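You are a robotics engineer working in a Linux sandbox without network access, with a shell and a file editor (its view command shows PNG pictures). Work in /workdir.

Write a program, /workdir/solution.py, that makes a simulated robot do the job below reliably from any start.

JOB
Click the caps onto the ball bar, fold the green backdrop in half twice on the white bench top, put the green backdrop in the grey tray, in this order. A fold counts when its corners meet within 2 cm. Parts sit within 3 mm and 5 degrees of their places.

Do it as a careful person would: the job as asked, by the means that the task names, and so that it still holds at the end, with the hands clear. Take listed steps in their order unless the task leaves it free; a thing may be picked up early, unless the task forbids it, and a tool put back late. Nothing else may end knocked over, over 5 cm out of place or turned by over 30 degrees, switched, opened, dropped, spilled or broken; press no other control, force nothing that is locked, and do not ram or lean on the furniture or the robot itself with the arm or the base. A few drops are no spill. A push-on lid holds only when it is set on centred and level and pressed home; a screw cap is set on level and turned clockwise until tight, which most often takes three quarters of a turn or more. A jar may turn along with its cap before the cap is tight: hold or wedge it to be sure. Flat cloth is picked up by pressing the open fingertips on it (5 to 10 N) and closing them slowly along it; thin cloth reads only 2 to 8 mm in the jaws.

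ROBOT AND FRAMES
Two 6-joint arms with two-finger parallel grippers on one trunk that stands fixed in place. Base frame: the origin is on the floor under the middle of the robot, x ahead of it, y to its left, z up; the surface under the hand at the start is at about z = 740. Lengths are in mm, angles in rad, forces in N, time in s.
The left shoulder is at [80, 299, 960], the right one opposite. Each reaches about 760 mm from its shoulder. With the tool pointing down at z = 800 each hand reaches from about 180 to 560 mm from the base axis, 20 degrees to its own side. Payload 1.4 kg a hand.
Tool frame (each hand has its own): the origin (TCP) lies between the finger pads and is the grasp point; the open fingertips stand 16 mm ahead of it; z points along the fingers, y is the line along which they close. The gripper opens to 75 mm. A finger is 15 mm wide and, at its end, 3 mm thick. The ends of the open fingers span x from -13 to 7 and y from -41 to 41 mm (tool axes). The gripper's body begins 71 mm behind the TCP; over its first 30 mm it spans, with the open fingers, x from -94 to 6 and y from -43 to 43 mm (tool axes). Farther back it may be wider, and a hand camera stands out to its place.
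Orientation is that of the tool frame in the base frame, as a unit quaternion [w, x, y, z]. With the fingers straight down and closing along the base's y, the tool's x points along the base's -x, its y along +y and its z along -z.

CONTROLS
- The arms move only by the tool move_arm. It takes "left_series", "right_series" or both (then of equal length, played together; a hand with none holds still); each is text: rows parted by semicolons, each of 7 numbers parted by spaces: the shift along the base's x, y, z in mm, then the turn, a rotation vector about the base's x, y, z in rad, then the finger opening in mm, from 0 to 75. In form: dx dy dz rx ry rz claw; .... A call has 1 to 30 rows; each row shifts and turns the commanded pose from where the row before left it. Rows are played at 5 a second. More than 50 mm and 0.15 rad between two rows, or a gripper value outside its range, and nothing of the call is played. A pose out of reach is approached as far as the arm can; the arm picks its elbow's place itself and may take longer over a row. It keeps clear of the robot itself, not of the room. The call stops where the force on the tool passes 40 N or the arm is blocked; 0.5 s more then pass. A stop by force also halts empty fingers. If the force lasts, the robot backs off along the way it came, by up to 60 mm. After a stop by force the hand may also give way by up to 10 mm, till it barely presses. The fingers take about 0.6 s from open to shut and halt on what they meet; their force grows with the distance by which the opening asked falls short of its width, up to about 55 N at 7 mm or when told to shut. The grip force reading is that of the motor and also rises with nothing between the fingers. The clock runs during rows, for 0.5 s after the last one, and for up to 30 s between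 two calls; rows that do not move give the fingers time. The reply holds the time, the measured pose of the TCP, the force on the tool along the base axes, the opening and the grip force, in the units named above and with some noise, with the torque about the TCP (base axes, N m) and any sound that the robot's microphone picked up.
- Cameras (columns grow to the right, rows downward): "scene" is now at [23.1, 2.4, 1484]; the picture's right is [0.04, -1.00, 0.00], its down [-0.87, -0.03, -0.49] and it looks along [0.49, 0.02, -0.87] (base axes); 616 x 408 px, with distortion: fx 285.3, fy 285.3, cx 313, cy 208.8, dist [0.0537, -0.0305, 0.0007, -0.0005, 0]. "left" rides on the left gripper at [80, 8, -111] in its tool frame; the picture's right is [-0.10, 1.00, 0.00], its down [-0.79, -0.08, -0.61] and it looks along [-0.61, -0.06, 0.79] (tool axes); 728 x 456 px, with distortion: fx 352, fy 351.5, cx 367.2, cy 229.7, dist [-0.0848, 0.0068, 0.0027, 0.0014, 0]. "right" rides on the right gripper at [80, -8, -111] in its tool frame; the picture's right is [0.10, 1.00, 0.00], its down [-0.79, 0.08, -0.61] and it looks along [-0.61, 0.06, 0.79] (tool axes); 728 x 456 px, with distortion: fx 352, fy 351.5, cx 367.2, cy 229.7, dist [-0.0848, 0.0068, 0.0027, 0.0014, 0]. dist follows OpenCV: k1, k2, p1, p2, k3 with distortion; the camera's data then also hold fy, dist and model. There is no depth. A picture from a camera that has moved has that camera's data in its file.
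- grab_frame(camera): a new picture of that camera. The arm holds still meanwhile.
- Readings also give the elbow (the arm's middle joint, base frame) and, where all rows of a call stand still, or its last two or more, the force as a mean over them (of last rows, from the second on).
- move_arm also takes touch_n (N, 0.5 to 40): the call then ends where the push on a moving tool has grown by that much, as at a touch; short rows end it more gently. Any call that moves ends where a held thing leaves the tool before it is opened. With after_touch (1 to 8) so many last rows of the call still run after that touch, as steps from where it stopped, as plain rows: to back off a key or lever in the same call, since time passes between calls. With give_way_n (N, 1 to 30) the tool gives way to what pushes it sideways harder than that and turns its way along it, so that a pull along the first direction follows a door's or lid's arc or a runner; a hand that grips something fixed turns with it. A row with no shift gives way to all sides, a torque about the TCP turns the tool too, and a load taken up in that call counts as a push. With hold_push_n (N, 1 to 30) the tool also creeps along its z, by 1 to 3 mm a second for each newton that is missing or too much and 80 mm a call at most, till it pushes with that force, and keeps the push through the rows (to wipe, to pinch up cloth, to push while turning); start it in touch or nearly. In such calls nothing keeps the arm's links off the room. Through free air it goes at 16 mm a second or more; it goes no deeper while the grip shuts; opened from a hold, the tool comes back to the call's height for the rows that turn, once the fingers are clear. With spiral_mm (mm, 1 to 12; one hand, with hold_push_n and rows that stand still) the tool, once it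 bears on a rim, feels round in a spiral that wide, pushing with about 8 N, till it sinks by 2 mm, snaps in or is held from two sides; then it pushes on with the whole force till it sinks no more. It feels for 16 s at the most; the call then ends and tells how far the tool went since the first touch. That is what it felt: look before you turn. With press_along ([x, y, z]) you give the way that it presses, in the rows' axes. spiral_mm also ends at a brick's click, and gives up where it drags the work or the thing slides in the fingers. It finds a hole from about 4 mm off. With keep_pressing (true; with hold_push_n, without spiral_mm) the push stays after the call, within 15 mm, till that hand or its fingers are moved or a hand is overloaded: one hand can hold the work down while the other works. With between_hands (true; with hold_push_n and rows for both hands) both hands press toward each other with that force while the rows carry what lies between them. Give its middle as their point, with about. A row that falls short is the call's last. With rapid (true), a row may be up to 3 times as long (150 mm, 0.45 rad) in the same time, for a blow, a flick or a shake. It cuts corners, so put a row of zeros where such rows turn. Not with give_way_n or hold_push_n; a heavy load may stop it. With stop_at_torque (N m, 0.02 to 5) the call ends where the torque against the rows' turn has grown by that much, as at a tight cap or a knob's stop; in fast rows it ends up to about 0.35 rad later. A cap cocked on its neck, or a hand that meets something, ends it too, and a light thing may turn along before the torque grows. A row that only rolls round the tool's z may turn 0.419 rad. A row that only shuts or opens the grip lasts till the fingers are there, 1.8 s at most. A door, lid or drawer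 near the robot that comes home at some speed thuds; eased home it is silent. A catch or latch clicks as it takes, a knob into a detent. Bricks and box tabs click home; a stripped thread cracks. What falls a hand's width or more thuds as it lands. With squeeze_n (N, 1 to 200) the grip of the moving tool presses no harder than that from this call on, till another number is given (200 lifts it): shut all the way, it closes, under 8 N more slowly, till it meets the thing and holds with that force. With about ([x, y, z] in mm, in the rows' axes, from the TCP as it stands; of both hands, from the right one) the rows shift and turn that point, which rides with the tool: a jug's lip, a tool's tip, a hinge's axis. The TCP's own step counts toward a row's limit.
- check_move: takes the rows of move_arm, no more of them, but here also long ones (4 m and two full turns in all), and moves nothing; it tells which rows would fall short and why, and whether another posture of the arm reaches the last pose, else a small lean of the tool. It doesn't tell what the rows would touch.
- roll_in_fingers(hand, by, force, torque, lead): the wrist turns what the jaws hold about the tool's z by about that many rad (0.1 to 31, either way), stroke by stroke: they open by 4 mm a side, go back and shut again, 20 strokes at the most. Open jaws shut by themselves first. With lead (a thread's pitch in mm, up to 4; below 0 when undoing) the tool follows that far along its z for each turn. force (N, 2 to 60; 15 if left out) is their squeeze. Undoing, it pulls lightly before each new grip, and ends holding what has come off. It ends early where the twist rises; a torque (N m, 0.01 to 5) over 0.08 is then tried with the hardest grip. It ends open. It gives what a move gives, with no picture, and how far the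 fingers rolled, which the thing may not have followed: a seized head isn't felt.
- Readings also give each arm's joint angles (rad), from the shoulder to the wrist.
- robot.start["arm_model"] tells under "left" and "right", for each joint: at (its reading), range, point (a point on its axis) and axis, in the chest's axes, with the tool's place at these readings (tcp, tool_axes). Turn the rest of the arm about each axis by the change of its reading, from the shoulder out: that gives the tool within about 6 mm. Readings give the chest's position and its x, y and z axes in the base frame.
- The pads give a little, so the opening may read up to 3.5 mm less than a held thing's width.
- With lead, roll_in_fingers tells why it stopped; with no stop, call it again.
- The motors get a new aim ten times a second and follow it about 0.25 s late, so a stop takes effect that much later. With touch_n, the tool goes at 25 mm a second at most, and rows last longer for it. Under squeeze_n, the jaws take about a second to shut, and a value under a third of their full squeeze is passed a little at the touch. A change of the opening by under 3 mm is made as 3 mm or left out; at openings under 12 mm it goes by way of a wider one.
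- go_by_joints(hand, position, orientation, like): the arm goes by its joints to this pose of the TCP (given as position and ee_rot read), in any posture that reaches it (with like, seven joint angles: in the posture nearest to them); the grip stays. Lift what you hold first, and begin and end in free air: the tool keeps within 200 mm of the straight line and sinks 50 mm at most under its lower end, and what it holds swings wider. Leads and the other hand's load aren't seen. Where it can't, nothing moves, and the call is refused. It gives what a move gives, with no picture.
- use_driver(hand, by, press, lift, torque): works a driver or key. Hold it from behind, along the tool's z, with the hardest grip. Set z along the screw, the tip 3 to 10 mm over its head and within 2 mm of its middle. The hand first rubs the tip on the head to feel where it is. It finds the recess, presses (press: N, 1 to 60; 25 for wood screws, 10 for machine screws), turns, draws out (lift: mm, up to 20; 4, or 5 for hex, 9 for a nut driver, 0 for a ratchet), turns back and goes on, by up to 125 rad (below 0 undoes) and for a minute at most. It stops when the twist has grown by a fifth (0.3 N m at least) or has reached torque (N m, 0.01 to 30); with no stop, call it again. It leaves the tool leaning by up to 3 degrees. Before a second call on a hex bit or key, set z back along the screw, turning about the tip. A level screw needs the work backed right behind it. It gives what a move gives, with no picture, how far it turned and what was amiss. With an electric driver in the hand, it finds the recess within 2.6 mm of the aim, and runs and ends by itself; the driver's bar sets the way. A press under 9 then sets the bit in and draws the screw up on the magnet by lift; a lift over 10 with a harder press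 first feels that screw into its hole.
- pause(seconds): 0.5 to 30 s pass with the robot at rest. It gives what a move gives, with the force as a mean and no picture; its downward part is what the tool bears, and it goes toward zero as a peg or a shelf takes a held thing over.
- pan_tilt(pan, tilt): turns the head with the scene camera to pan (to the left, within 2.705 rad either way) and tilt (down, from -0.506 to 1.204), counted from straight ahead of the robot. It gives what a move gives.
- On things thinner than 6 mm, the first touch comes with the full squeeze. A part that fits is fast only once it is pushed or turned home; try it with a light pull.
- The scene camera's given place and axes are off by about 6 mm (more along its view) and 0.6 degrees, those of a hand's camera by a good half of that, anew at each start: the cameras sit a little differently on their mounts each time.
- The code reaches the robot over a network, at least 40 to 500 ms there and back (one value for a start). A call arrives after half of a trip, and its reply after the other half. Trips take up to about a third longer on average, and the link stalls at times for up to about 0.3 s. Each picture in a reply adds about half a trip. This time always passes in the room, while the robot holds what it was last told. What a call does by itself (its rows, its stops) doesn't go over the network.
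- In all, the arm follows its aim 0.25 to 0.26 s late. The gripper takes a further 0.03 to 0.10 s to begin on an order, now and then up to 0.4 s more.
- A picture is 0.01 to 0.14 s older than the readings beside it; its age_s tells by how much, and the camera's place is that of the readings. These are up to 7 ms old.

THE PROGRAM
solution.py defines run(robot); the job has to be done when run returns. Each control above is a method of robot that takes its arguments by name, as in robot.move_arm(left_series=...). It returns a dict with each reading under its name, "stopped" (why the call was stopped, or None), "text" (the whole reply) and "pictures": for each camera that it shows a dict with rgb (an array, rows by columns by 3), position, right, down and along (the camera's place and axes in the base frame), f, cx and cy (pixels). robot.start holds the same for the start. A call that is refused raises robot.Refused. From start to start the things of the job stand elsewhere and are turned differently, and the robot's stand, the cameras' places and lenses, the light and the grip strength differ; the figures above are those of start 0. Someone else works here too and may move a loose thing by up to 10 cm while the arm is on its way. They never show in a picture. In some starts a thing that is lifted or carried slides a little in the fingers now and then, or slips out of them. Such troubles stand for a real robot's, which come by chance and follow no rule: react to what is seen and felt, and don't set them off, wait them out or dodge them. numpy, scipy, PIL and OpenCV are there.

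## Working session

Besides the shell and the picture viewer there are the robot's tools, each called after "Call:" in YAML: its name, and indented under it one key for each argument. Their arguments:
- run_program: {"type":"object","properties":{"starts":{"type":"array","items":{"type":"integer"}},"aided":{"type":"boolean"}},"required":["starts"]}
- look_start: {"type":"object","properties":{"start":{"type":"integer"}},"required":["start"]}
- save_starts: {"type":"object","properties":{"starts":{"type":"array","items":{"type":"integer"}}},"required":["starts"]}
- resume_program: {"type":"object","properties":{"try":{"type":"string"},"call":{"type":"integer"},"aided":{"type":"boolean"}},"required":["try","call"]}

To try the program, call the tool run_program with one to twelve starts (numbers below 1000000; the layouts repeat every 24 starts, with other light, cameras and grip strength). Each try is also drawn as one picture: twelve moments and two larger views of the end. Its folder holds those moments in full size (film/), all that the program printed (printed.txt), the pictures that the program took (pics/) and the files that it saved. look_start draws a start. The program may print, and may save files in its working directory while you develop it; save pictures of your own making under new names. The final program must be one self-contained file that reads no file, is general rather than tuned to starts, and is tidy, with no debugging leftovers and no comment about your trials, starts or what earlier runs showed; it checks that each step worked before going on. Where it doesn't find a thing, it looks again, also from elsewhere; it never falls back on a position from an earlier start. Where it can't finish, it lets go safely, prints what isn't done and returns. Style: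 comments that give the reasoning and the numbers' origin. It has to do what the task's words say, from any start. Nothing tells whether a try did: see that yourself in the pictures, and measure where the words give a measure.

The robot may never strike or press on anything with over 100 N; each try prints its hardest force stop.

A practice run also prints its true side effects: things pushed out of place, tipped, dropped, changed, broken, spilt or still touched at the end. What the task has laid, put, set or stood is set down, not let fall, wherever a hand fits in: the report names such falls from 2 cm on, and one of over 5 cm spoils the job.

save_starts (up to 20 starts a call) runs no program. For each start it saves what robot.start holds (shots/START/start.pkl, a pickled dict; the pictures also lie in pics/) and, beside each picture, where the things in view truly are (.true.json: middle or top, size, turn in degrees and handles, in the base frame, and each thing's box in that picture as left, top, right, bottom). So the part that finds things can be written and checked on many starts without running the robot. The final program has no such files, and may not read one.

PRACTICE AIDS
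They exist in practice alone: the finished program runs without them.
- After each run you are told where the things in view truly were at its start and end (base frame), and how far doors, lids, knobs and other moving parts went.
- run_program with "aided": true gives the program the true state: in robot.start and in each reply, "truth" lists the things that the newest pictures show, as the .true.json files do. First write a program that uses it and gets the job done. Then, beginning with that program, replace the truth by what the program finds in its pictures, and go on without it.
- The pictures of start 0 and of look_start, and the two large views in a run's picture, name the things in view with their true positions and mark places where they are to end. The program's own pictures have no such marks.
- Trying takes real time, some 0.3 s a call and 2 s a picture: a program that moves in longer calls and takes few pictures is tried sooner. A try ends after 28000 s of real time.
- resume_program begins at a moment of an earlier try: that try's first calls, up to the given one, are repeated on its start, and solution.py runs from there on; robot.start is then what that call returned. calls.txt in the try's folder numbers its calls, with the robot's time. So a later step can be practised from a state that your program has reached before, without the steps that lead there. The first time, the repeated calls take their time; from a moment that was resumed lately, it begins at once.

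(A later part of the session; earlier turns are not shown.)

```bash
cd /workdir && ls && wc -l src/* xdev.py && cat src/d_caps.py
```

```text
__pycache__
build.py
cams.pkl
cm.py
cnt
crop.py
dev.py
fing.pkl
fitcam.py
fiterr.py
fiterr0.py
fiterr2.py
fitfing.py
fitgeo.py
k0.py
kin.py
lay.py
lg.sh
lib.py
mont.py
pics
plan.py
runs
s2.sh
shots
show.sh
sn.sh
solution.py
src
start0
t1.py
t10.py
t11.py
t12.py
t13.py
t14.py
t15.py
t16.py
t17.py
t18.py
t19.py
t2.py
t20.py
t21.py
t3.py
t4.py
t5.py
t6.py
t7.py
t8.py
t9.py
tab.py
v
vis.py
x1.py
x10.py
x11.py
x12.py
x13.py
x14.py
x15.py
x16.py
x17.py
x18.py
x19.py
x2.py
x20.py
x21.py
x22.py
x23.py
x24.py
x25.py
x26.py
x27.py
x28.py
x29.py
x3.py
x30.py
x31.py
x32.py
x33.py
x34.py
x35.py
x36.py
x37.py
x38.py
x39.py
x4.py
x5.py
x6.py
x7.py
x8.py
x9.py
xdev.py
  151 src/a_base.py
  590 src/b_vision.py
  116 src/b_zroom.py
  357 src/c_motion.py
  331 src/d_caps.py
  223 xdev.py
 1768 total


# --------------------------------------------------------------------------------------
# The caps. They lie on their sides and must go onto the balls open end down, so the hand
# takes each one leaning some 45 degrees along it, and sets it on leaning the other way.
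# A cap that lies wrong for that is first laid down somewhere better.
# --------------------------------------------------------------------------------------

CAP_HAND = "left"
CAP_OPENING = 58.0  # 10 mm free on either side of a cap
CAP_WIDTHS = (32.0, 39.5)  # what the jaws read with a cap in them
OVER_BALL = 58.0  # the cap's rim is then 14 mm above the ball
# A grip is a cap's centre and axis in tool axes. It is made from the angle between the
# cap's axis and the fingers, how far behind the cap's middle the pads take it, and how
# far toward the fingertips.
GRIP_ROWS = grid(np.arange(-180, 180, 5) * DEG, (-16, 0, 8, 16), (1, 5, 10))
GRIP_AXES = np.c_[np.sin(GRIP_ROWS[:, 0]), 0 * GRIP_ROWS[:, 0], np.cos(GRIP_ROWS[:, 0])]
GRIP_CENTRES = np.c_[0 * GRIP_ROWS[:, :2], GRIP_ROWS[:, 2]] + GRIP_ROWS[:, 1:2] * GRIP_AXES
GRIP_COST = 0.08 * np.abs(GRIP_ROWS[:, 1] - 4) + 0.2 * GRIP_ROWS[:, 2]  # deep and central grips hold best
UPRIGHT_SPINS = np.arange(0, 360, 7.5) * DEG
LYING_SPINS = np.r_[-20:21:5, 160:201:5] * DEG  # 0 and 180 degrees have the jaws level


def grips(rows):
    return GRIP_CENTRES[rows], GRIP_AXES[rows]


def holding_poses(grip, place):
    """Tool poses that put a cap, in this grip or these grips, at a place; one for each spin about its axis."""
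    (held_centre, held_axis), (centre, axis) = grip, place
    upright = abs(axis[2]) > 0.7
    spins = (UPRIGHT_SPINS if upright else LYING_SPINS)[:, None]
    level_jaws = unit(np.cross(level(0) if upright else UP, axis))
    jaws = np.cos(spins) * level_jaws + np.sin(spins) * np.cross(axis, level_jaws)
    outer = np.stack([np.cross(jaws, axis), jaws, 0 * jaws + axis], -1)
    across = unit(np.cross([0, 1.0, 0], held_axis))
    inner = np.stack([across, np.cross(held_axis, across), held_axis], -2)
    axes = outer @ inner[..., None, :, :]
    return centre - (axes @ held_centre[..., None, :, None])[..., 0], axes


def holding_pose(grip, place, spin):
    positions, axes = holding_poses(grip, place)
    return positions[spin], axes[spin]


def way_out(axes):
    """The most upward direction in which the open jaws slide off a cap."""
    jaws = axes[..., 1]
    return unit(UP - jaws * jaws[..., 2:])


def rate_holding(room, grip, place, **spared):
    """Rates holding_poses by their ease there and 60 mm above; 12 mm is as good as any more."""
    position, axes = holding_poses(grip, place)
    rating = np.minimum(room.ease(CAP_HAND, (position, axes), CAP_OPENING, **spared), 12)
    some = rating > 0
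    above = position[some] + 60 * way_out(axes[some]), axes[some]
    rating[some] = np.minimum(rating[some], room.ease(CAP_HAND, above, CAP_OPENING, **spared))
    # Of equals, level jaws close without rolling the cap, and a wrist near its middle is stiffest.
    twist = np.abs(inverse(CAP_HAND, position, axes)[0][..., 4:] - JOINT_MIDDLE[4:]).max(-1)
    return rating - 2 * np.abs(axes[..., 2, 1]) - 0.3 * twist


def rate_balls(room, grip):
    """{free ball: ratings for setting a cap on it in this grip}"""
    return {k: rate_holding(room, grip, (room.seat(k), -UP), ball=k) for k in range(4) if k not in room.capped}


def rate_grips_for_balls(room):
    """For each grip, how well it suits the best free ball. The pads must hold the cap's upper half."""
    rating = np.full(len(GRIP_ROWS), -9.0)
    rows = (np.abs(GRIP_ROWS[:, 0]) < 66 * DEG) & (GRIP_ROWS[:, 1] >= 0)
    rating[rows] = np.max([r.max(1) for r in rate_balls(room, grips(rows)).values()], 0)
    return rating


def perched_on(room, cap):
    """The free ball that a cap rests on, if any."""
    return next((k for k in range(4) if np.linalg.norm((cap[0] - room.seat(k))[:2]) < 12), None)


def find_perched(view, room, ball):
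    """A cap that rests on a ball, as high as the rim lets it or lower; None if there is none."""
    cap, contrast = match_cap(view, [(room.seat(ball) + h * UP, -UP) for h in range(0, 40, 4)], 3)
    return cap if contrast > 0.55 else None


def survey_caps(rig):
    """Lists the loose caps from the scene camera, turning the head if some are missing."""
    room = rig.room
    rig.go_home(*SIDE)
    for pan, tilt in HEAD_TURNS:
        rig.turn_head(pan, tilt)
        view = rig.look("scene")
        track_bar(rig, view)
        room.caps = [cap for cap in (find_perched(view, room, k) for k in range(4) if k not in room.capped) if cap]
        known = room.caps + [(room.seat(k), UP) for k in room.capped]
        view.hidden = view.cover([cap_body(*cap) for cap in known], grow=2)
        left = view.red & ~view.hidden
        while left.any():
            _, labels, stats, middles = cv2.connectedComponentsWithStats(left.astype(np.uint8))
            k = 1 + stats[1:, cv2.CC_STAT_AREA].argmax()
            if stats[k, cv2.CC_STAT_AREA] < 20:  # the farthest caps cover about 100 px
                break
            near = view.on_plane(middles[k], LYING_Z)
            cap = find_cap(view, near, 36) if room.inside_bench(near) > -5 else None
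            found = labels == k if cap is None else view.cover([cap_body(*cap)], grow=2)
            if cap is not None:
                room.caps.append(cap)
                view.hidden |= found
            left &= ~(found if (left & found).any() else labels == k)
        if len(room.caps) + len(room.capped) >= 4:
            return


def cap_view(rig):
    """A picture from the hand that also refreshes the calibration, with seated caps masked out."""
    room = rig.room
    view = rig.look(CAP_HAND)
    rig.calibration.see_bar(view, room.capped, [k for k in (perched_on(room, cap) for cap in room.caps) if k is not None])
    view.pose = rig.calibration.camera_pose(view)  # what counts is the cap's place as the arm reckons it
    return view


def find_again(view, room, cap, reach):
    """The same cap in a new view, with its open end kept; None if it has gone."""
    ball = perched_on(room, cap)
    seen = find_cap(view, cap[0], reach) if ball is None else find_perched(view, room, ball)
    if seen is None:
        return None
    if ball is not None:
        return fit_cap(view, seen, np.eye(6)[:5], [3, 3, 5, 0.15, 0.15])[0]
    return seen[0], seen[1] * (1 if seen[1] @ cap[1] >= 0 else -1)


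def inspect_cap(rig, cap):
    """Looks at a cap's end from close by. Gives the cap with its axis toward the open end, or None."""
    room, arm = rig.room, rig.arms[CAP_HAND]
    (positions, axes), eyes = viewpoints(rig, CAP_HAND, cap[0], (220, 300))
    sights = eyes - cap[0]
    free = np.min([room.distance(cap[0] + t * unit(sights), cap=cap, ball=perched_on(room, cap)) for t in (30, 50, 75)], 0)
    merit = np.minimum(np.abs(unit(sights) @ cap[1]), 0.72) - np.linalg.norm(sights, axis=1) / 2000 - (free < 18) \
        - 0.05 * np.linalg.norm(arm.angles((positions, axes)) - JOINT_MIDDLE, axis=1)
    vote, seen = 0.0, None
    for _ in range(3):
        k = merit.argmax()
        merit -= np.linalg.norm(eyes - eyes[k], axis=1) < 80  # a second look is from elsewhere
        rig.travel(CAP_HAND, (positions[k], axes[k]), CAP_OPENING)
        view = cap_view(rig)
        again = find_again(view, room, seen or cap, 30)
        if again is None:
            continue
        seen = again
        outward, squareness, brightness = end_brightness(view, seen)
        # Seen at 0.45 or more squarely, closed ends measure over 0.9 and open ones under 0.8.
        vote += (outward @ seen[1]) * np.clip(0.85 - brightness, -0.12, 0.2) * np.clip(squareness - 0.25, 0, 0.3) / 0.3
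        P("  inspect", seen, view.cap_fit if hasattr(view, "cap_fit") else 0, squareness, brightness, vote)  #DEV
        if abs(vote) > 0.08:
            break
    return seen and (seen[0], seen[1] * (1 if vote >= 0 else -1))


def holds_cap(rig):
    arm = rig.arms[CAP_HAND]
    return arm.opening == 0 and CAP_WIDTHS[0] < arm.width < CAP_WIDTHS[1]


def take_cap(rig, cap):
    """Picks a cap up, if possible in a grip that suits a free ball. Gives the grip, or None."""
    room, arm = rig.room, rig.arms[CAP_HAND]
    picks = rate_holding(room, (GRIP_CENTRES, GRIP_AXES), cap, cap=cap, ball=perched_on(room, cap))
    direct = np.minimum(picks.max(1), rate_grips_for_balls(room))
    # For laying the cap down again, fingers square to it leave the most choice.
    rating = direct if direct.max() > 6 else picks.max(1) - 2 * np.abs(GRIP_AXES[:, 2])
    row = (rating - GRIP_COST).argmax()
    grip, spin = grips(row), picks[row].argmax()
    P("  take", GRIP_ROWS[row] / [DEG, 1, 1], "direct", direct.max(), "pick", picks[row].max(), picks.max())  #DEV
    if picks[row].max() < 2.5:
        return roll_cap_nearer(rig, cap)
    pose = holding_pose(grip, cap, spin)
    out = way_out(pose[1])
    rig.travel(CAP_HAND, shifted(pose, 60 * out), CAP_OPENING)
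    rig.line(CAP_HAND, shifted(pose, 45 * out), step=8)
    seen = find_again(cap_view(rig), room, cap, 15)
    P("  above", seen and seen[0] - cap[0], seen and seen[1] @ cap[1])  #DEV
    if seen is None or np.linalg.norm(seen[0] - cap[0]) > 14 or seen[1] @ cap[1] < np.cos(12 * DEG):
        return None
    pose = holding_pose(grip, seen, spin)
    for height in (30, 6):
        rig.line(CAP_HAND, shifted(pose, height * out), step=6)
        rig.settle(CAP_HAND, shifted(pose, height * out), within=2.5)
    rig.line(CAP_HAND, pose, step=3)
    capst(rig, "  at")  #DEV
    rig.grip({CAP_HAND: 0}, rows=1)
    if not holds_cap(rig):
        rig.grip({CAP_HAND: CAP_OPENING}, rows=1)
    else:
        room.caps = [other for other in room.caps if other is not cap]
    rig.line(CAP_HAND, shifted(arm.target, 12 * out), shifted(pose, 60 * out), step=10)
    return grip if holds_cap(rig) else None


def roll_cap_nearer(rig, cap):
    return None


def see_grip(rig, view, grip):
    """The grip as a picture shows it. Between the pads, a cap can slide two ways and turn one."""
    position, axes = rig.calibration.tool_pose(CAP_HAND, view.q, view.pull)
    ways = [np.r_[axes[:, 0], 0, 0, 0], np.r_[axes[:, 1], 0, 0, 0], np.r_[axes[:, 2], 0, 0, 0], np.r_[0, 0, 0, axes[:, 1]]]
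    (centre, axis), share = fit_cap(view, (position + axes @ grip[0], axes @ grip[1]), ways, [4, 0.7, 4, 4 * DEG])
    outward, squareness, brightness = end_brightness(view, (centre, axis))
    seen = (centre - position) @ axes, axis @ axes
    P("  grip", seen[0] - grip[0], (np.arctan2(seen[1][0], seen[1][2]) - np.arctan2(grip[1][0], grip[1][2])) / DEG, share, squareness, brightness)  #DEV
    if share < 0.35:
        return grip
    if squareness > 0.7 and brightness < 0.7:  # plainly the open end
        return seen[0], outward @ axes
    return seen


def lay_cap_down(rig, grip):
    """Lays the held cap on the nearest free spot from which it can be taken straight to a ball."""
    room, arm = rig.room, rig.arms[CAP_HAND]
    suits = rate_grips_for_balls(room)
    rows = (suits > min(8, suits.max() - 1)) & (np.abs(GRIP_ROWS[:, 0]) > 38 * DEG) & (GRIP_ROWS[:, 1] == 8) & (GRIP_ROWS[:, 2] < 6)
    spots = from_frame(room.frame, grid(np.arange(-120, 200, 40), (150, 115, 80, -100, -150, -210), [LYING_Z]))
    spots = spots[room.distance(spots) > 48]
    on_cloth = in_frame(room.frame, spots)[:, 1] < 0
    best = (0, None, None)
    for spot in spots[np.argsort(np.linalg.norm(spots - arm.pose[0], axis=1) + 400 * on_cloth)]:
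        for angle in np.arange(0, 360, 22.5) * DEG:
            place = spot, level(angle)
            rating = rate_holding(room, grip, place)
            if rating.max() > best[0]:
                onward = np.minimum(rate_holding(room, grips(rows), place).max(1), suits[rows]).max(initial=0)
                merit = min(rating.max(), max(onward, 3))
                best = max(best, (merit, place, rating.argmax()), key=lambda choice: choice[0])
        if best[0] > 10:
            break
    P("  lay", best)  #DEV
    if best[1] is None:
        raise Stopped("there is no room to lay the cap down")
    pose = holding_pose(grip, *best[1:])
    out = way_out(pose[1])
    rig.travel(CAP_HAND, shifted(pose, 60 * out), held=grip[0])
    rig.line(CAP_HAND, shifted(pose, 20 * out), shifted(pose, -2 * out), step=6)
    rig.grip({CAP_HAND: CAP_OPENING}, rows=1)
    capst(rig, "  laid")  #DEV
    rig.line(CAP_HAND, shifted(pose, 60 * out), step=8)
    room.caps.append(best[1])


def press_home(rig, pose):
    """Lowers the held cap over a ball and pushes ever harder until it clicks. True if it did."""
    arm, clicks = rig.arms[CAP_HAND], rig.clicks
    rig.line(CAP_HAND, shifted(pose, 22 * UP), step=4)
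    capst(rig, "  half")  #DEV
    if arm.pose[0][2] > pose[0][2] + 36:  # the rim stands on the ball
        return False
    rig.line(CAP_HAND, pose, step=4)
    for force in (8, 14, 19, 24, 29, 34):  # caps click at about 18 N
        rig.play({CAP_HAND: [arm.step_to(arm.goal, 0, arm.give(-force * UP))] + [np.zeros(7)]})
        if (rig.clicks > clicks and force >= 24) or arm.pose[0][2] < pose[0][2] - 14:
            break
    rig.play({CAP_HAND: [arm.step_to(arm.goal, 0, arm.give(-share * force * UP)) for share in (0.6, 0.3, 0)]})
    capst(rig, "  F%d" % force)  #DEV
    return rig.clicks > clicks


def click_cap(rig, grip, ball, spin):
    """Sets the held cap on a ball. If it will not click, it is lifted off again."""
    room = rig.room
    pose = holding_pose(grip, (room.seat(ball), -UP), spin)
    rig.travel(CAP_HAND, shifted(pose, (OVER_BALL + 10) * UP), held=grip[0])
    for _ in range(3):
        view = rig.look(CAP_HAND)
        seen = track_bar(rig, view)
        view.pose = rig.calibration.camera_pose(view)
        grip = see_grip(rig, view, grip)
        before, pose = pose, holding_pose(grip, (room.seat(ball), -UP), spin)
        P("  over", ball, seen, getattr(view, "bar_fit", 0), pose[0] - before[0])  #DEV
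        if np.linalg.norm(pose[0] - before[0]) > 25 or rate_balls(room, grip)[ball][spin] < 0 or not holds_cap(rig):
            return grip  # the bar or the cap has moved: plan again
        rig.line(CAP_HAND, shifted(pose, OVER_BALL * UP), step=6)
        rig.settle(CAP_HAND, shifted(pose, OVER_BALL * UP), within=1.8)
        capst(rig, "  over")  #DEV
        clicked = press_home(rig, pose)
        rig.calibration.loosen("bar", [2, 2, 1 * DEG])
        if clicked:
            room.capped.add(ball)
            rig.grip({CAP_HAND: CAP_OPENING}, rows=1)
        rig.line(CAP_HAND, shifted(pose, (OVER_BALL + 10) * UP), step=8)
        if clicked:
            return None
    lay_cap_down(rig, grip)


def click_caps(rig):
    room, grip, tried = rig.room, None, []
    for _ in range(40):
        try:
            if holds_cap(rig):
                grip = see_grip(rig, cap_view(rig), grip)
                ratings = rate_balls(room, grip)
                # The end balls suit the fewest grips, so they are served when the chance comes.
                ball = max(ratings, key=lambda k: min(ratings[k].max(), 9) + 0.01 * abs(BALL_SPOTS[k]))
                if ratings[ball].max() > 3:
                    grip = click_cap(rig, grip, ball, ratings[ball].argmax())
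                else:
                    lay_cap_down(rig, grip)
                continue
            survey_caps(rig)
            P("survey", rig.reply["time"], room.capped, [c[0].round().tolist() for c in room.caps], rig.calibration.bar)  #DEV
            if len(room.capped) == 4:
                return
            if not room.caps:
                raise Failure("a cap is missing")
            # Near caps first, as they are in the way of the far ones; those that gave trouble last.
            cap = min(room.caps, key=lambda c: np.linalg.norm(c[0] - arm_root(CAP_HAND))
                      + 200 * sum(np.linalg.norm(c[0] - spot) < 20 for spot in tried))
            tried.append(cap[0])
            seen = inspect_cap(rig, cap)
            if seen is not None:
                room.caps = [seen if other is cap else other for other in room.caps]
                grip = take_cap(rig, seen)
        except Stopped as stop:
            P("STOPPED", stop)  #DEV
            rig.back_off(CAP_HAND)
    raise Failure("not all caps would click on")
```

```bash
cd /workdir && cat src/c_motion.py
```

```text
# --------------------------------------------------------------------------------------
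# Motion
# --------------------------------------------------------------------------------------

STIFFNESS = np.array([80, 80, 80, 10, 10, 10]) * 1000.0  # N mm/rad, from pressing on the bench
ROW_SHIFT, ROW_TURN = 48.0, 0.145  # just inside move_arm's limits for a row
OPEN = 75.0
TURN_WEIGHT = 70.0  # mm of miss that a turn of 1 rad counts as
HEAD_TURNS = [(0.15, 1.03), (0.5, 0.95), (-0.2, 0.95)]  # (pan, tilt); the first shows all of the job
# Raised high and pointing ahead, an arm hides nothing on the bench from the scene camera.
HOME = {hand: (np.array([400.0, 290 * s, 1150]), tool_axes(lean=50 * DEG)) for hand, s in SIDE.items()}


class Stopped(Exception):
    """A move was cut short by force, or fell short of its pose."""


def as_text(rows):
    return "; ".join(" ".join(f"{v:.5f}" for v in row) for row in rows)


class Arm:
    """One arm's readings, and what it was last told."""

    def __init__(self, hand, calibration, reply):
        self.hand, self.calibration = hand, calibration
        self.read(reply)
        self.goal = self.q  # the motor angles wanted
        self.lead = np.zeros(6)  # the command's lead over them
        self.told = forward(hand, self.q)  # move_arm's rows count from this pose
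        self.adrift = False  # True while `told` is only a guess
        self.opening = OPEN

    def read(self, reply):
        self.q = np.delete(np.array(reply[self.hand + "_joint angles"], float), 2)
        self.width = float(reply[self.hand + "_grip_width"])
        self.force = np.array(reply[self.hand + "_wrist_force"], float)

    @property
    def band(self):
        """How far short of its command each joint stops, as measured in slow sweeps.

        Every command leads the wanted angle by that much. At the shoulder and the elbow,
        the friction grows with the lever of the hand's weight.
        """
        points, _, (tip, _) = arm_chain(self.hand, self.goal)
        shoulder, elbow = np.linalg.norm(((points[4] + tip) / 2 - points[1:3])[:, :2], axis=1)
        return np.array([0.4, 0.25 + 0.0032 * shoulder, 0.35 + 0.0022 * elbow, 1.2, 1.05, 0.72]) * DEG

    @property
    def pull(self):
        """For each joint, from -1 to 1, which way its motor pulls."""
        return np.clip((self.goal + self.lead - self.q) / (0.5 * self.band), -1, 1)

    @property
    def pose(self):
        """Where the tool truly is."""
        return self.calibration.tool_pose(self.hand, self.q, self.pull)

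    @property
    def target(self):
        """Where the tool is meant to be."""
        return self.calibration.tool_pose(self.hand, self.goal, np.clip(self.lead / self.band, -1, 1))

    def angles(self, pose):
        return self.calibration.motor_angles(self.hand, pose)[0]

    def give(self, force):
        """How far the commands must lead the joints for the tool to push with this force."""
        points, axes, (tip, _) = arm_chain(self.hand, self.goal)
        return np.cross(axes, tip - points) @ force / STIFFNESS

    def rows_to(self, command, opening):
        """The rows that take the commanded pose to these joint angles."""
        pose = forward(self.hand, command)
        shift, spin = pose[0] - self.told[0], turn_between(self.told[1], pose[1])
        self.told, self.opening = pose, opening
        return np.r_[shift, spin, opening]

    def step_to(self, q, opening, extra=0.0):
        """The row for one step of a path; `extra` is added to the command, to push."""
        band = self.band
        self.lead = np.clip(self.lead + 8 * (q - self.goal), -band, band)
        self.goal = q
        return self.rows_to(q + self.lead + extra, opening)


class Rig:
    """Moves the arms in true coordinates and takes calibrated pictures."""

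    def __init__(self, robot):
        self.robot = robot
        self.calibration = Calibration()
        self.room = Room(self.calibration)
        self.arms = {hand: Arm(hand, self.calibration, robot.start) for hand in SIDE}
        self.reply = robot.start
        self.clicks = 0
        self.head = None

    def note(self, reply):
        self.reply = reply
        self.clicks += "snap" in reply["text"] or "click" in reply["text"]
        for arm in self.arms.values():
            arm.read(reply)
        return reply

    def play(self, rows, **options):
        """Plays {hand: rows} together, splitting rows that are too long for move_arm."""
        count = max(len(series) for series in rows.values())
        table = np.array([list(series) + [np.r_[np.zeros(6), series[-1][6]]] * (count - len(series))
                          for series in rows.values()])
        size = np.maximum(np.linalg.norm(table[..., :3], axis=2) / ROW_SHIFT,
                          np.linalg.norm(table[..., 3:6], axis=2) / ROW_TURN)
        parts = np.maximum(np.ceil(size.max(0)), 1).astype(int)
        table[..., :6] /= parts[:, None]
        table = np.repeat(table, parts, axis=1)
        for first in range(0, table.shape[1], 30):
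            series = {hand + "_series": as_text(part[first:first + 30]) for hand, part in zip(rows, table)}
            self.note(self.robot.move_arm(**series, **options))
            if self.reply["stopped"] or "out of reach" in self.reply["text"]:
                # The robot has changed the commanded pose to about where the arm got to.
                for arm in (self.arms[hand] for hand in rows):
                    arm.lead = arm.lead * ("now the measured one" not in self.reply["text"])
                    arm.goal, arm.told, arm.adrift = arm.q, forward(arm.hand, arm.q + arm.lead), True
                raise Stopped(self.reply["stopped"] or "a pose was out of reach")

    def anchor(self, hand):
        """Makes the commanded pose known again; go_by_joints is the one absolute command."""
        arm = self.arms[hand]
        if arm.adrift:
            position, axes = forward(hand, arm.q)
            try:
                reply = self.robot.go_by_joints(
                    hand=hand, position=position.tolist(), like=np.insert(arm.q, 2, 0).tolist(),
                    orientation=np.roll(Rotation.from_matrix(axes).as_quat(), 1).tolist())
            except self.robot.Refused:
                return
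            arm.goal, arm.lead, arm.told, arm.adrift = arm.q, np.zeros(6), (position, axes), bool(reply["stopped"])
            self.note(reply)

    def follow(self, paths, opening=None, **options):
        """Follows {hand: motor angles for each row}."""
        self.play({hand: [self.arms[hand].step_to(q, self.arms[hand].opening if opening is None else opening)
                          for q in path] for hand, path in paths.items()}, **options)

    def line_path(self, hand, poses, step, start=None):
        """Motor angles along straight lines through these poses, `step` mm to a row."""
        arm, path = self.arms[hand], []
        here = arm.target if start is None else start
        for pose in poses:
            size = max(np.linalg.norm(pose[0] - here[0]), 300 * np.linalg.norm(turn_between(here[1], pose[1])))
            count = int(size / step) + 1
            path += [arm.angles(blend(here, pose, (k + 1) / count)) for k in range(count)]
            here = pose
        return path

    def line(self, hand, *poses, step=25.0, opening=None, **options):
        path = self.line_path(hand, poses, step)
        self.follow({hand: path + path[-1:]}, opening, **options)

    def joint_path(self, start, end):
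        count = int(np.max(np.abs(end - start) / [0.07, 0.08, 0.08, 0.1, 0.12, 0.12])) + 1
        return list(np.linspace(start, end, count + 1)[1:])

    def swing(self, goals, opening=None):
        """Moves in joint space to {hand: motor angles}."""
        for hand in goals:
            self.anchor(hand)
        self.follow({hand: self.joint_path(self.arms[hand].goal, q) + [q] for hand, q in goals.items()}, opening)

    def path_clearance(self, hand, path, opening, held=None, **spared):
        """For each step of a path, the clearance from the room and the other arm; `held` is a cap's centre in tool axes."""
        poses = [self.calibration.tool_pose(hand, q, 0.0) for q in path]
        poses = np.array([p for p, _ in poses]), np.array([r for _, r in poses])
        other = self.arms["left" if hand == "right" else "right"]
        gap = np.minimum(self.room.clearance(hand, poses, opening, **spared),
                         gap_between(body_balls(hand, poses, opening), body_balls(other.hand, other.pose, other.width)) - 30)
        if held is not None:
            centres = poses[0] + poses[1] @ held
            gap = np.minimum(gap, np.minimum(self.room.distance(centres, **spared), centres[:, 2] - BENCH_Z) - 32)
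        return gap

    def allows(self, hand, path):
        """Whether the robot's own planner would follow the path all the way."""
        here, rows = self.arms[hand].told, []
        for k in np.unique(np.linspace(0, len(path) - 1, 30).astype(int)):
            pose = forward(hand, path[k])
            rows.append(np.r_[pose[0] - here[0], turn_between(here[1], pose[1]), self.arms[hand].opening])
            here = pose
        try:
            return "fall short" not in self.robot.check_move(**{hand + "_series": as_text(rows)})["text"]
        except self.robot.Refused:
            return True  # too long to be checked in one go

    def travel(self, hand, pose, opening=None, held=None):
        """Takes the lowest way to a pose that keeps 20 mm clear, or as clear as its ends are."""
        self.anchor(hand)
        arm = self.arms[hand]
        width = arm.opening if opening is None else opening
        start, end = arm.target, arm.angles(pose)
        need = min(20, self.path_clearance(hand, [arm.goal, end], width, held).min() - 2)
        ways = [[shifted(start, a * UP), shifted(pose, b * UP)]
                for a, b in ((0, 0), (0, 40), (40, 0), (40, 40), (90, 90), (150, 150))]
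        ways += [[shifted(start, a * UP), HOME[hand], shifted(pose, a * UP)] for a in (0, 80)]
        for way in ways:
            knots = [arm.goal] + [np.clip(arm.angles(p), JOINT_LOW + 0.03, JOINT_HIGH - 0.03) for p in way] + [end]
            path = [q for a, b in zip(knots, knots[1:]) if np.abs(b - a).max() > 0.02 for q in self.joint_path(a, b)]
            path += [end]
            if self.path_clearance(hand, path, max(width, arm.width), held).min() >= need and self.allows(hand, path):
                return self.follow({hand: path}, opening)
        raise Stopped("there is no clear way")

    def back_off(self, hand):
        """Lifts a hand clear of whatever stopped it."""
        for height in (25, 50):
            try:
                self.anchor(hand)
                self.line(hand, shifted(self.arms[hand].target, height * UP - 0.3 * height * level(heading(self.arms[hand].target[0] - arm_root(hand)))))
            except Stopped:
                continue

    def go_home(self, *hands):
        for hand in hands:
            if np.linalg.norm(self.arms[hand].target[0] - HOME[hand][0]) > 40:
                self.travel(hand, HOME[hand])

    def settle(self, hand, pose=None, within=1.2, tries=14):
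        """Trims the joints' commands until the tool is at the pose. Gives the miss in mm.

        A joint that is set moving stops again some 0.2 degrees off by chance, so each try
        moves only the set of joints that promises to leave the smallest miss.
        """
        arm = self.arms[hand]
        pose = arm.target if pose is None else pose
        urge = np.zeros(6)  # extra lead for joints that did not budge
        for attempt in range(tries + 1):
            now = arm.pose
            miss = np.r_[pose[0] - now[0], TURN_WEIGHT * turn_between(now[1], pose[1])]
            if np.linalg.norm(miss) < within + 0.2 * attempt or attempt == tries:
                return np.linalg.norm(miss)
            points, axes, (tip, _) = arm_chain(hand, arm.q)
            effect = np.c_[np.cross(axes, tip - points), TURN_WEIGHT * axes].T
            choices = [(chosen, np.linalg.lstsq(effect * chosen, miss, rcond=None)[0]) for chosen in grid(*[(0, 1)] * 6)[1:]]
            chosen, step = min(choices, key=lambda c: np.sum((miss - effect @ c[1]) ** 2) + np.sum((0.15 * DEG * effect * c[0]) ** 2))
            before, held, way = arm.q, arm.goal + arm.lead - arm.q, np.sign(step)
            lead = way * np.maximum(held * way, 0.8 * arm.band) + urge * (held * way > 0) * way
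            # The joints left alone get some slack, or they might jump on later.
            slack = np.clip(held, -0.6 * arm.band, 0.6 * arm.band)
            arm.goal, arm.lead = arm.q + step, np.clip(np.where(chosen, lead, slack), -2 * arm.band, 2 * arm.band)
            self.play({hand: [arm.rows_to(arm.goal + arm.lead, arm.opening), np.r_[np.zeros(6), arm.opening]]})
            urge = 0.1 * arm.band * (chosen * (np.abs(arm.q - before) < 0.04 * DEG))
            self.misses = getattr(self, "misses", []) + [np.linalg.norm(miss)]  #DEV

    def grip(self, openings, rows=3, **options):
        for hand, opening in openings.items():
            self.arms[hand].opening = opening
        self.play({hand: [np.r_[np.zeros(6), opening]] * rows for hand, opening in openings.items()}, **options)

    def turn_head(self, pan, tilt):
        if self.head != (pan, tilt):
            self.head = pan, tilt
            self.note(self.robot.pan_tilt(pan=pan, tilt=tilt))

    def as_view(self, camera, picture):
        view = View(camera, picture)
        if camera in SIDE:
            arm = self.arms[camera]
            offset, facing = nominal_mount(camera)
            axes = view.read_pose[1] @ facing.T  # the camera's data have more digits than the readings
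            view.q, view.pull = inverse(camera, view.read_pose[0] - axes @ offset, axes)[0], arm.pull
            view.hidden = view.cover(gripper_parts(arm.width), self.calibration.mount[camera], 4)
        view.pose = self.calibration.camera_pose(view)
        return view

    def look(self, camera):
        reply = self.robot.grab_frame(camera=camera)
        self.clicks += "snap" in reply["text"] or "click" in reply["text"]
        view = self.as_view(camera, reply["pictures"][camera])
        view.truth = reply.get("truth")  #DEV
        self.views = getattr(self, "views", []) + [(view, set(self.room.capped))]  #DEV
        return view


# --------------------------------------------------------------------------------------
# Looking round
# --------------------------------------------------------------------------------------

def viewpoints(rig, hand, target, ranges):
    """Comfortable poses from which a hand's camera sees a point past its fingers, and the camera's places."""
    turns = grid(np.arange(-120, 121, 20), np.arange(-30, 61, 15), (-30, 0, 30)) * DEG
    axes = np.array([tool_axes(*row) for row in turns])[:, None]
    sights = np.array([reach * unit([-0.36, across, 1]) for reach in ranges for across in (-0.35, 0, 0.35)])
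    eyes = (target - (axes @ sights[..., None])[..., 0]).reshape(-1, 3)
    axes = np.repeat(axes, len(sights), 1).reshape(-1, 3, 3)
    positions = eyes - axes @ rig.calibration.mount[hand][0]
    good = (rig.room.ease(hand, (positions, axes), OPEN) > 14) & (positions[:, 2] > BENCH_Z + 100)
    return (positions[good], axes[good]), eyes[good]


def track_bar(rig, view, unsure=()):
    """Learns from the bar in a view. If it is not where it was, finds it anew. True if it was seen."""
    calibration, capped = rig.calibration, rig.room.capped
    if calibration.see_bar(view, capped, unsure):
        return True
    found = find_bar(view)
    if found is None:
        return False
    state, cov = calibration.x.copy(), calibration.cov.copy()
    calibration.set_landmark("bar", found, [12, 12, 3 * DEG])
    if calibration.see_bar(view, capped, unsure):
        return True
    calibration.x, calibration.cov = state, cov
    return False


def calibrate(rig, hand, target, learn, count, ranges, turns=np.inf):
    """Pictures a landmark from postures as unlike each other as can be; `learn` takes each view."""
    (positions, axes), _ = viewpoints(rig, hand, target, ranges)
    angles = rig.arms[hand].angles((positions, axes))
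    novelty = np.where(np.abs(angles - JOINT_MIDDLE).max(1) < turns, 9 - np.linalg.norm(angles - JOINT_MIDDLE, axis=1), 0)
    used = 0
    for _ in range(2 * count):
        if used == count or not novelty.any():
            break
        k = novelty.argmax()
        novelty = np.minimum(novelty, np.linalg.norm(angles - angles[k], axis=1))
        try:
            rig.travel(hand, (positions[k], axes[k]), OPEN)
        except Stopped:
            rig.anchor(hand)
            continue
        used += bool(learn(rig.look(hand)))
    if used < count / 2:
        raise Failure(f"the {hand} arm could not be calibrated")


def get_bearings(rig):
    """Fits the hand cameras' mounts, finds the bar and calibrates the left arm on it."""
    calibration = rig.calibration
    for hand in SIDE:
        calibration.mount[hand] = fit_mount(View(hand, rig.robot.start["pictures"][hand]))[0]
    rig.swing({hand: rig.arms[hand].angles(HOME[hand]) for hand in SIDE})  # straight up, into free air
    for pan, tilt in HEAD_TURNS:
        rig.turn_head(pan, tilt)
        view = rig.look("scene")
        found = find_bar(view)
        if found is not None:
            calibration.set_landmark("bar", found, [15, 15, 3 * DEG])
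            if calibration.see_bar(view):
                break
    else:
        raise Failure("the ball bar was not found")
    rig.room.frame = calibration.bar.copy()
    calibrate(rig, "left", raised(calibration.bar, BAR_TOP), lambda view: track_bar(rig, view), 7, (290, 360), 1.3)
    rig.room.frame = calibration.bar.copy()
```

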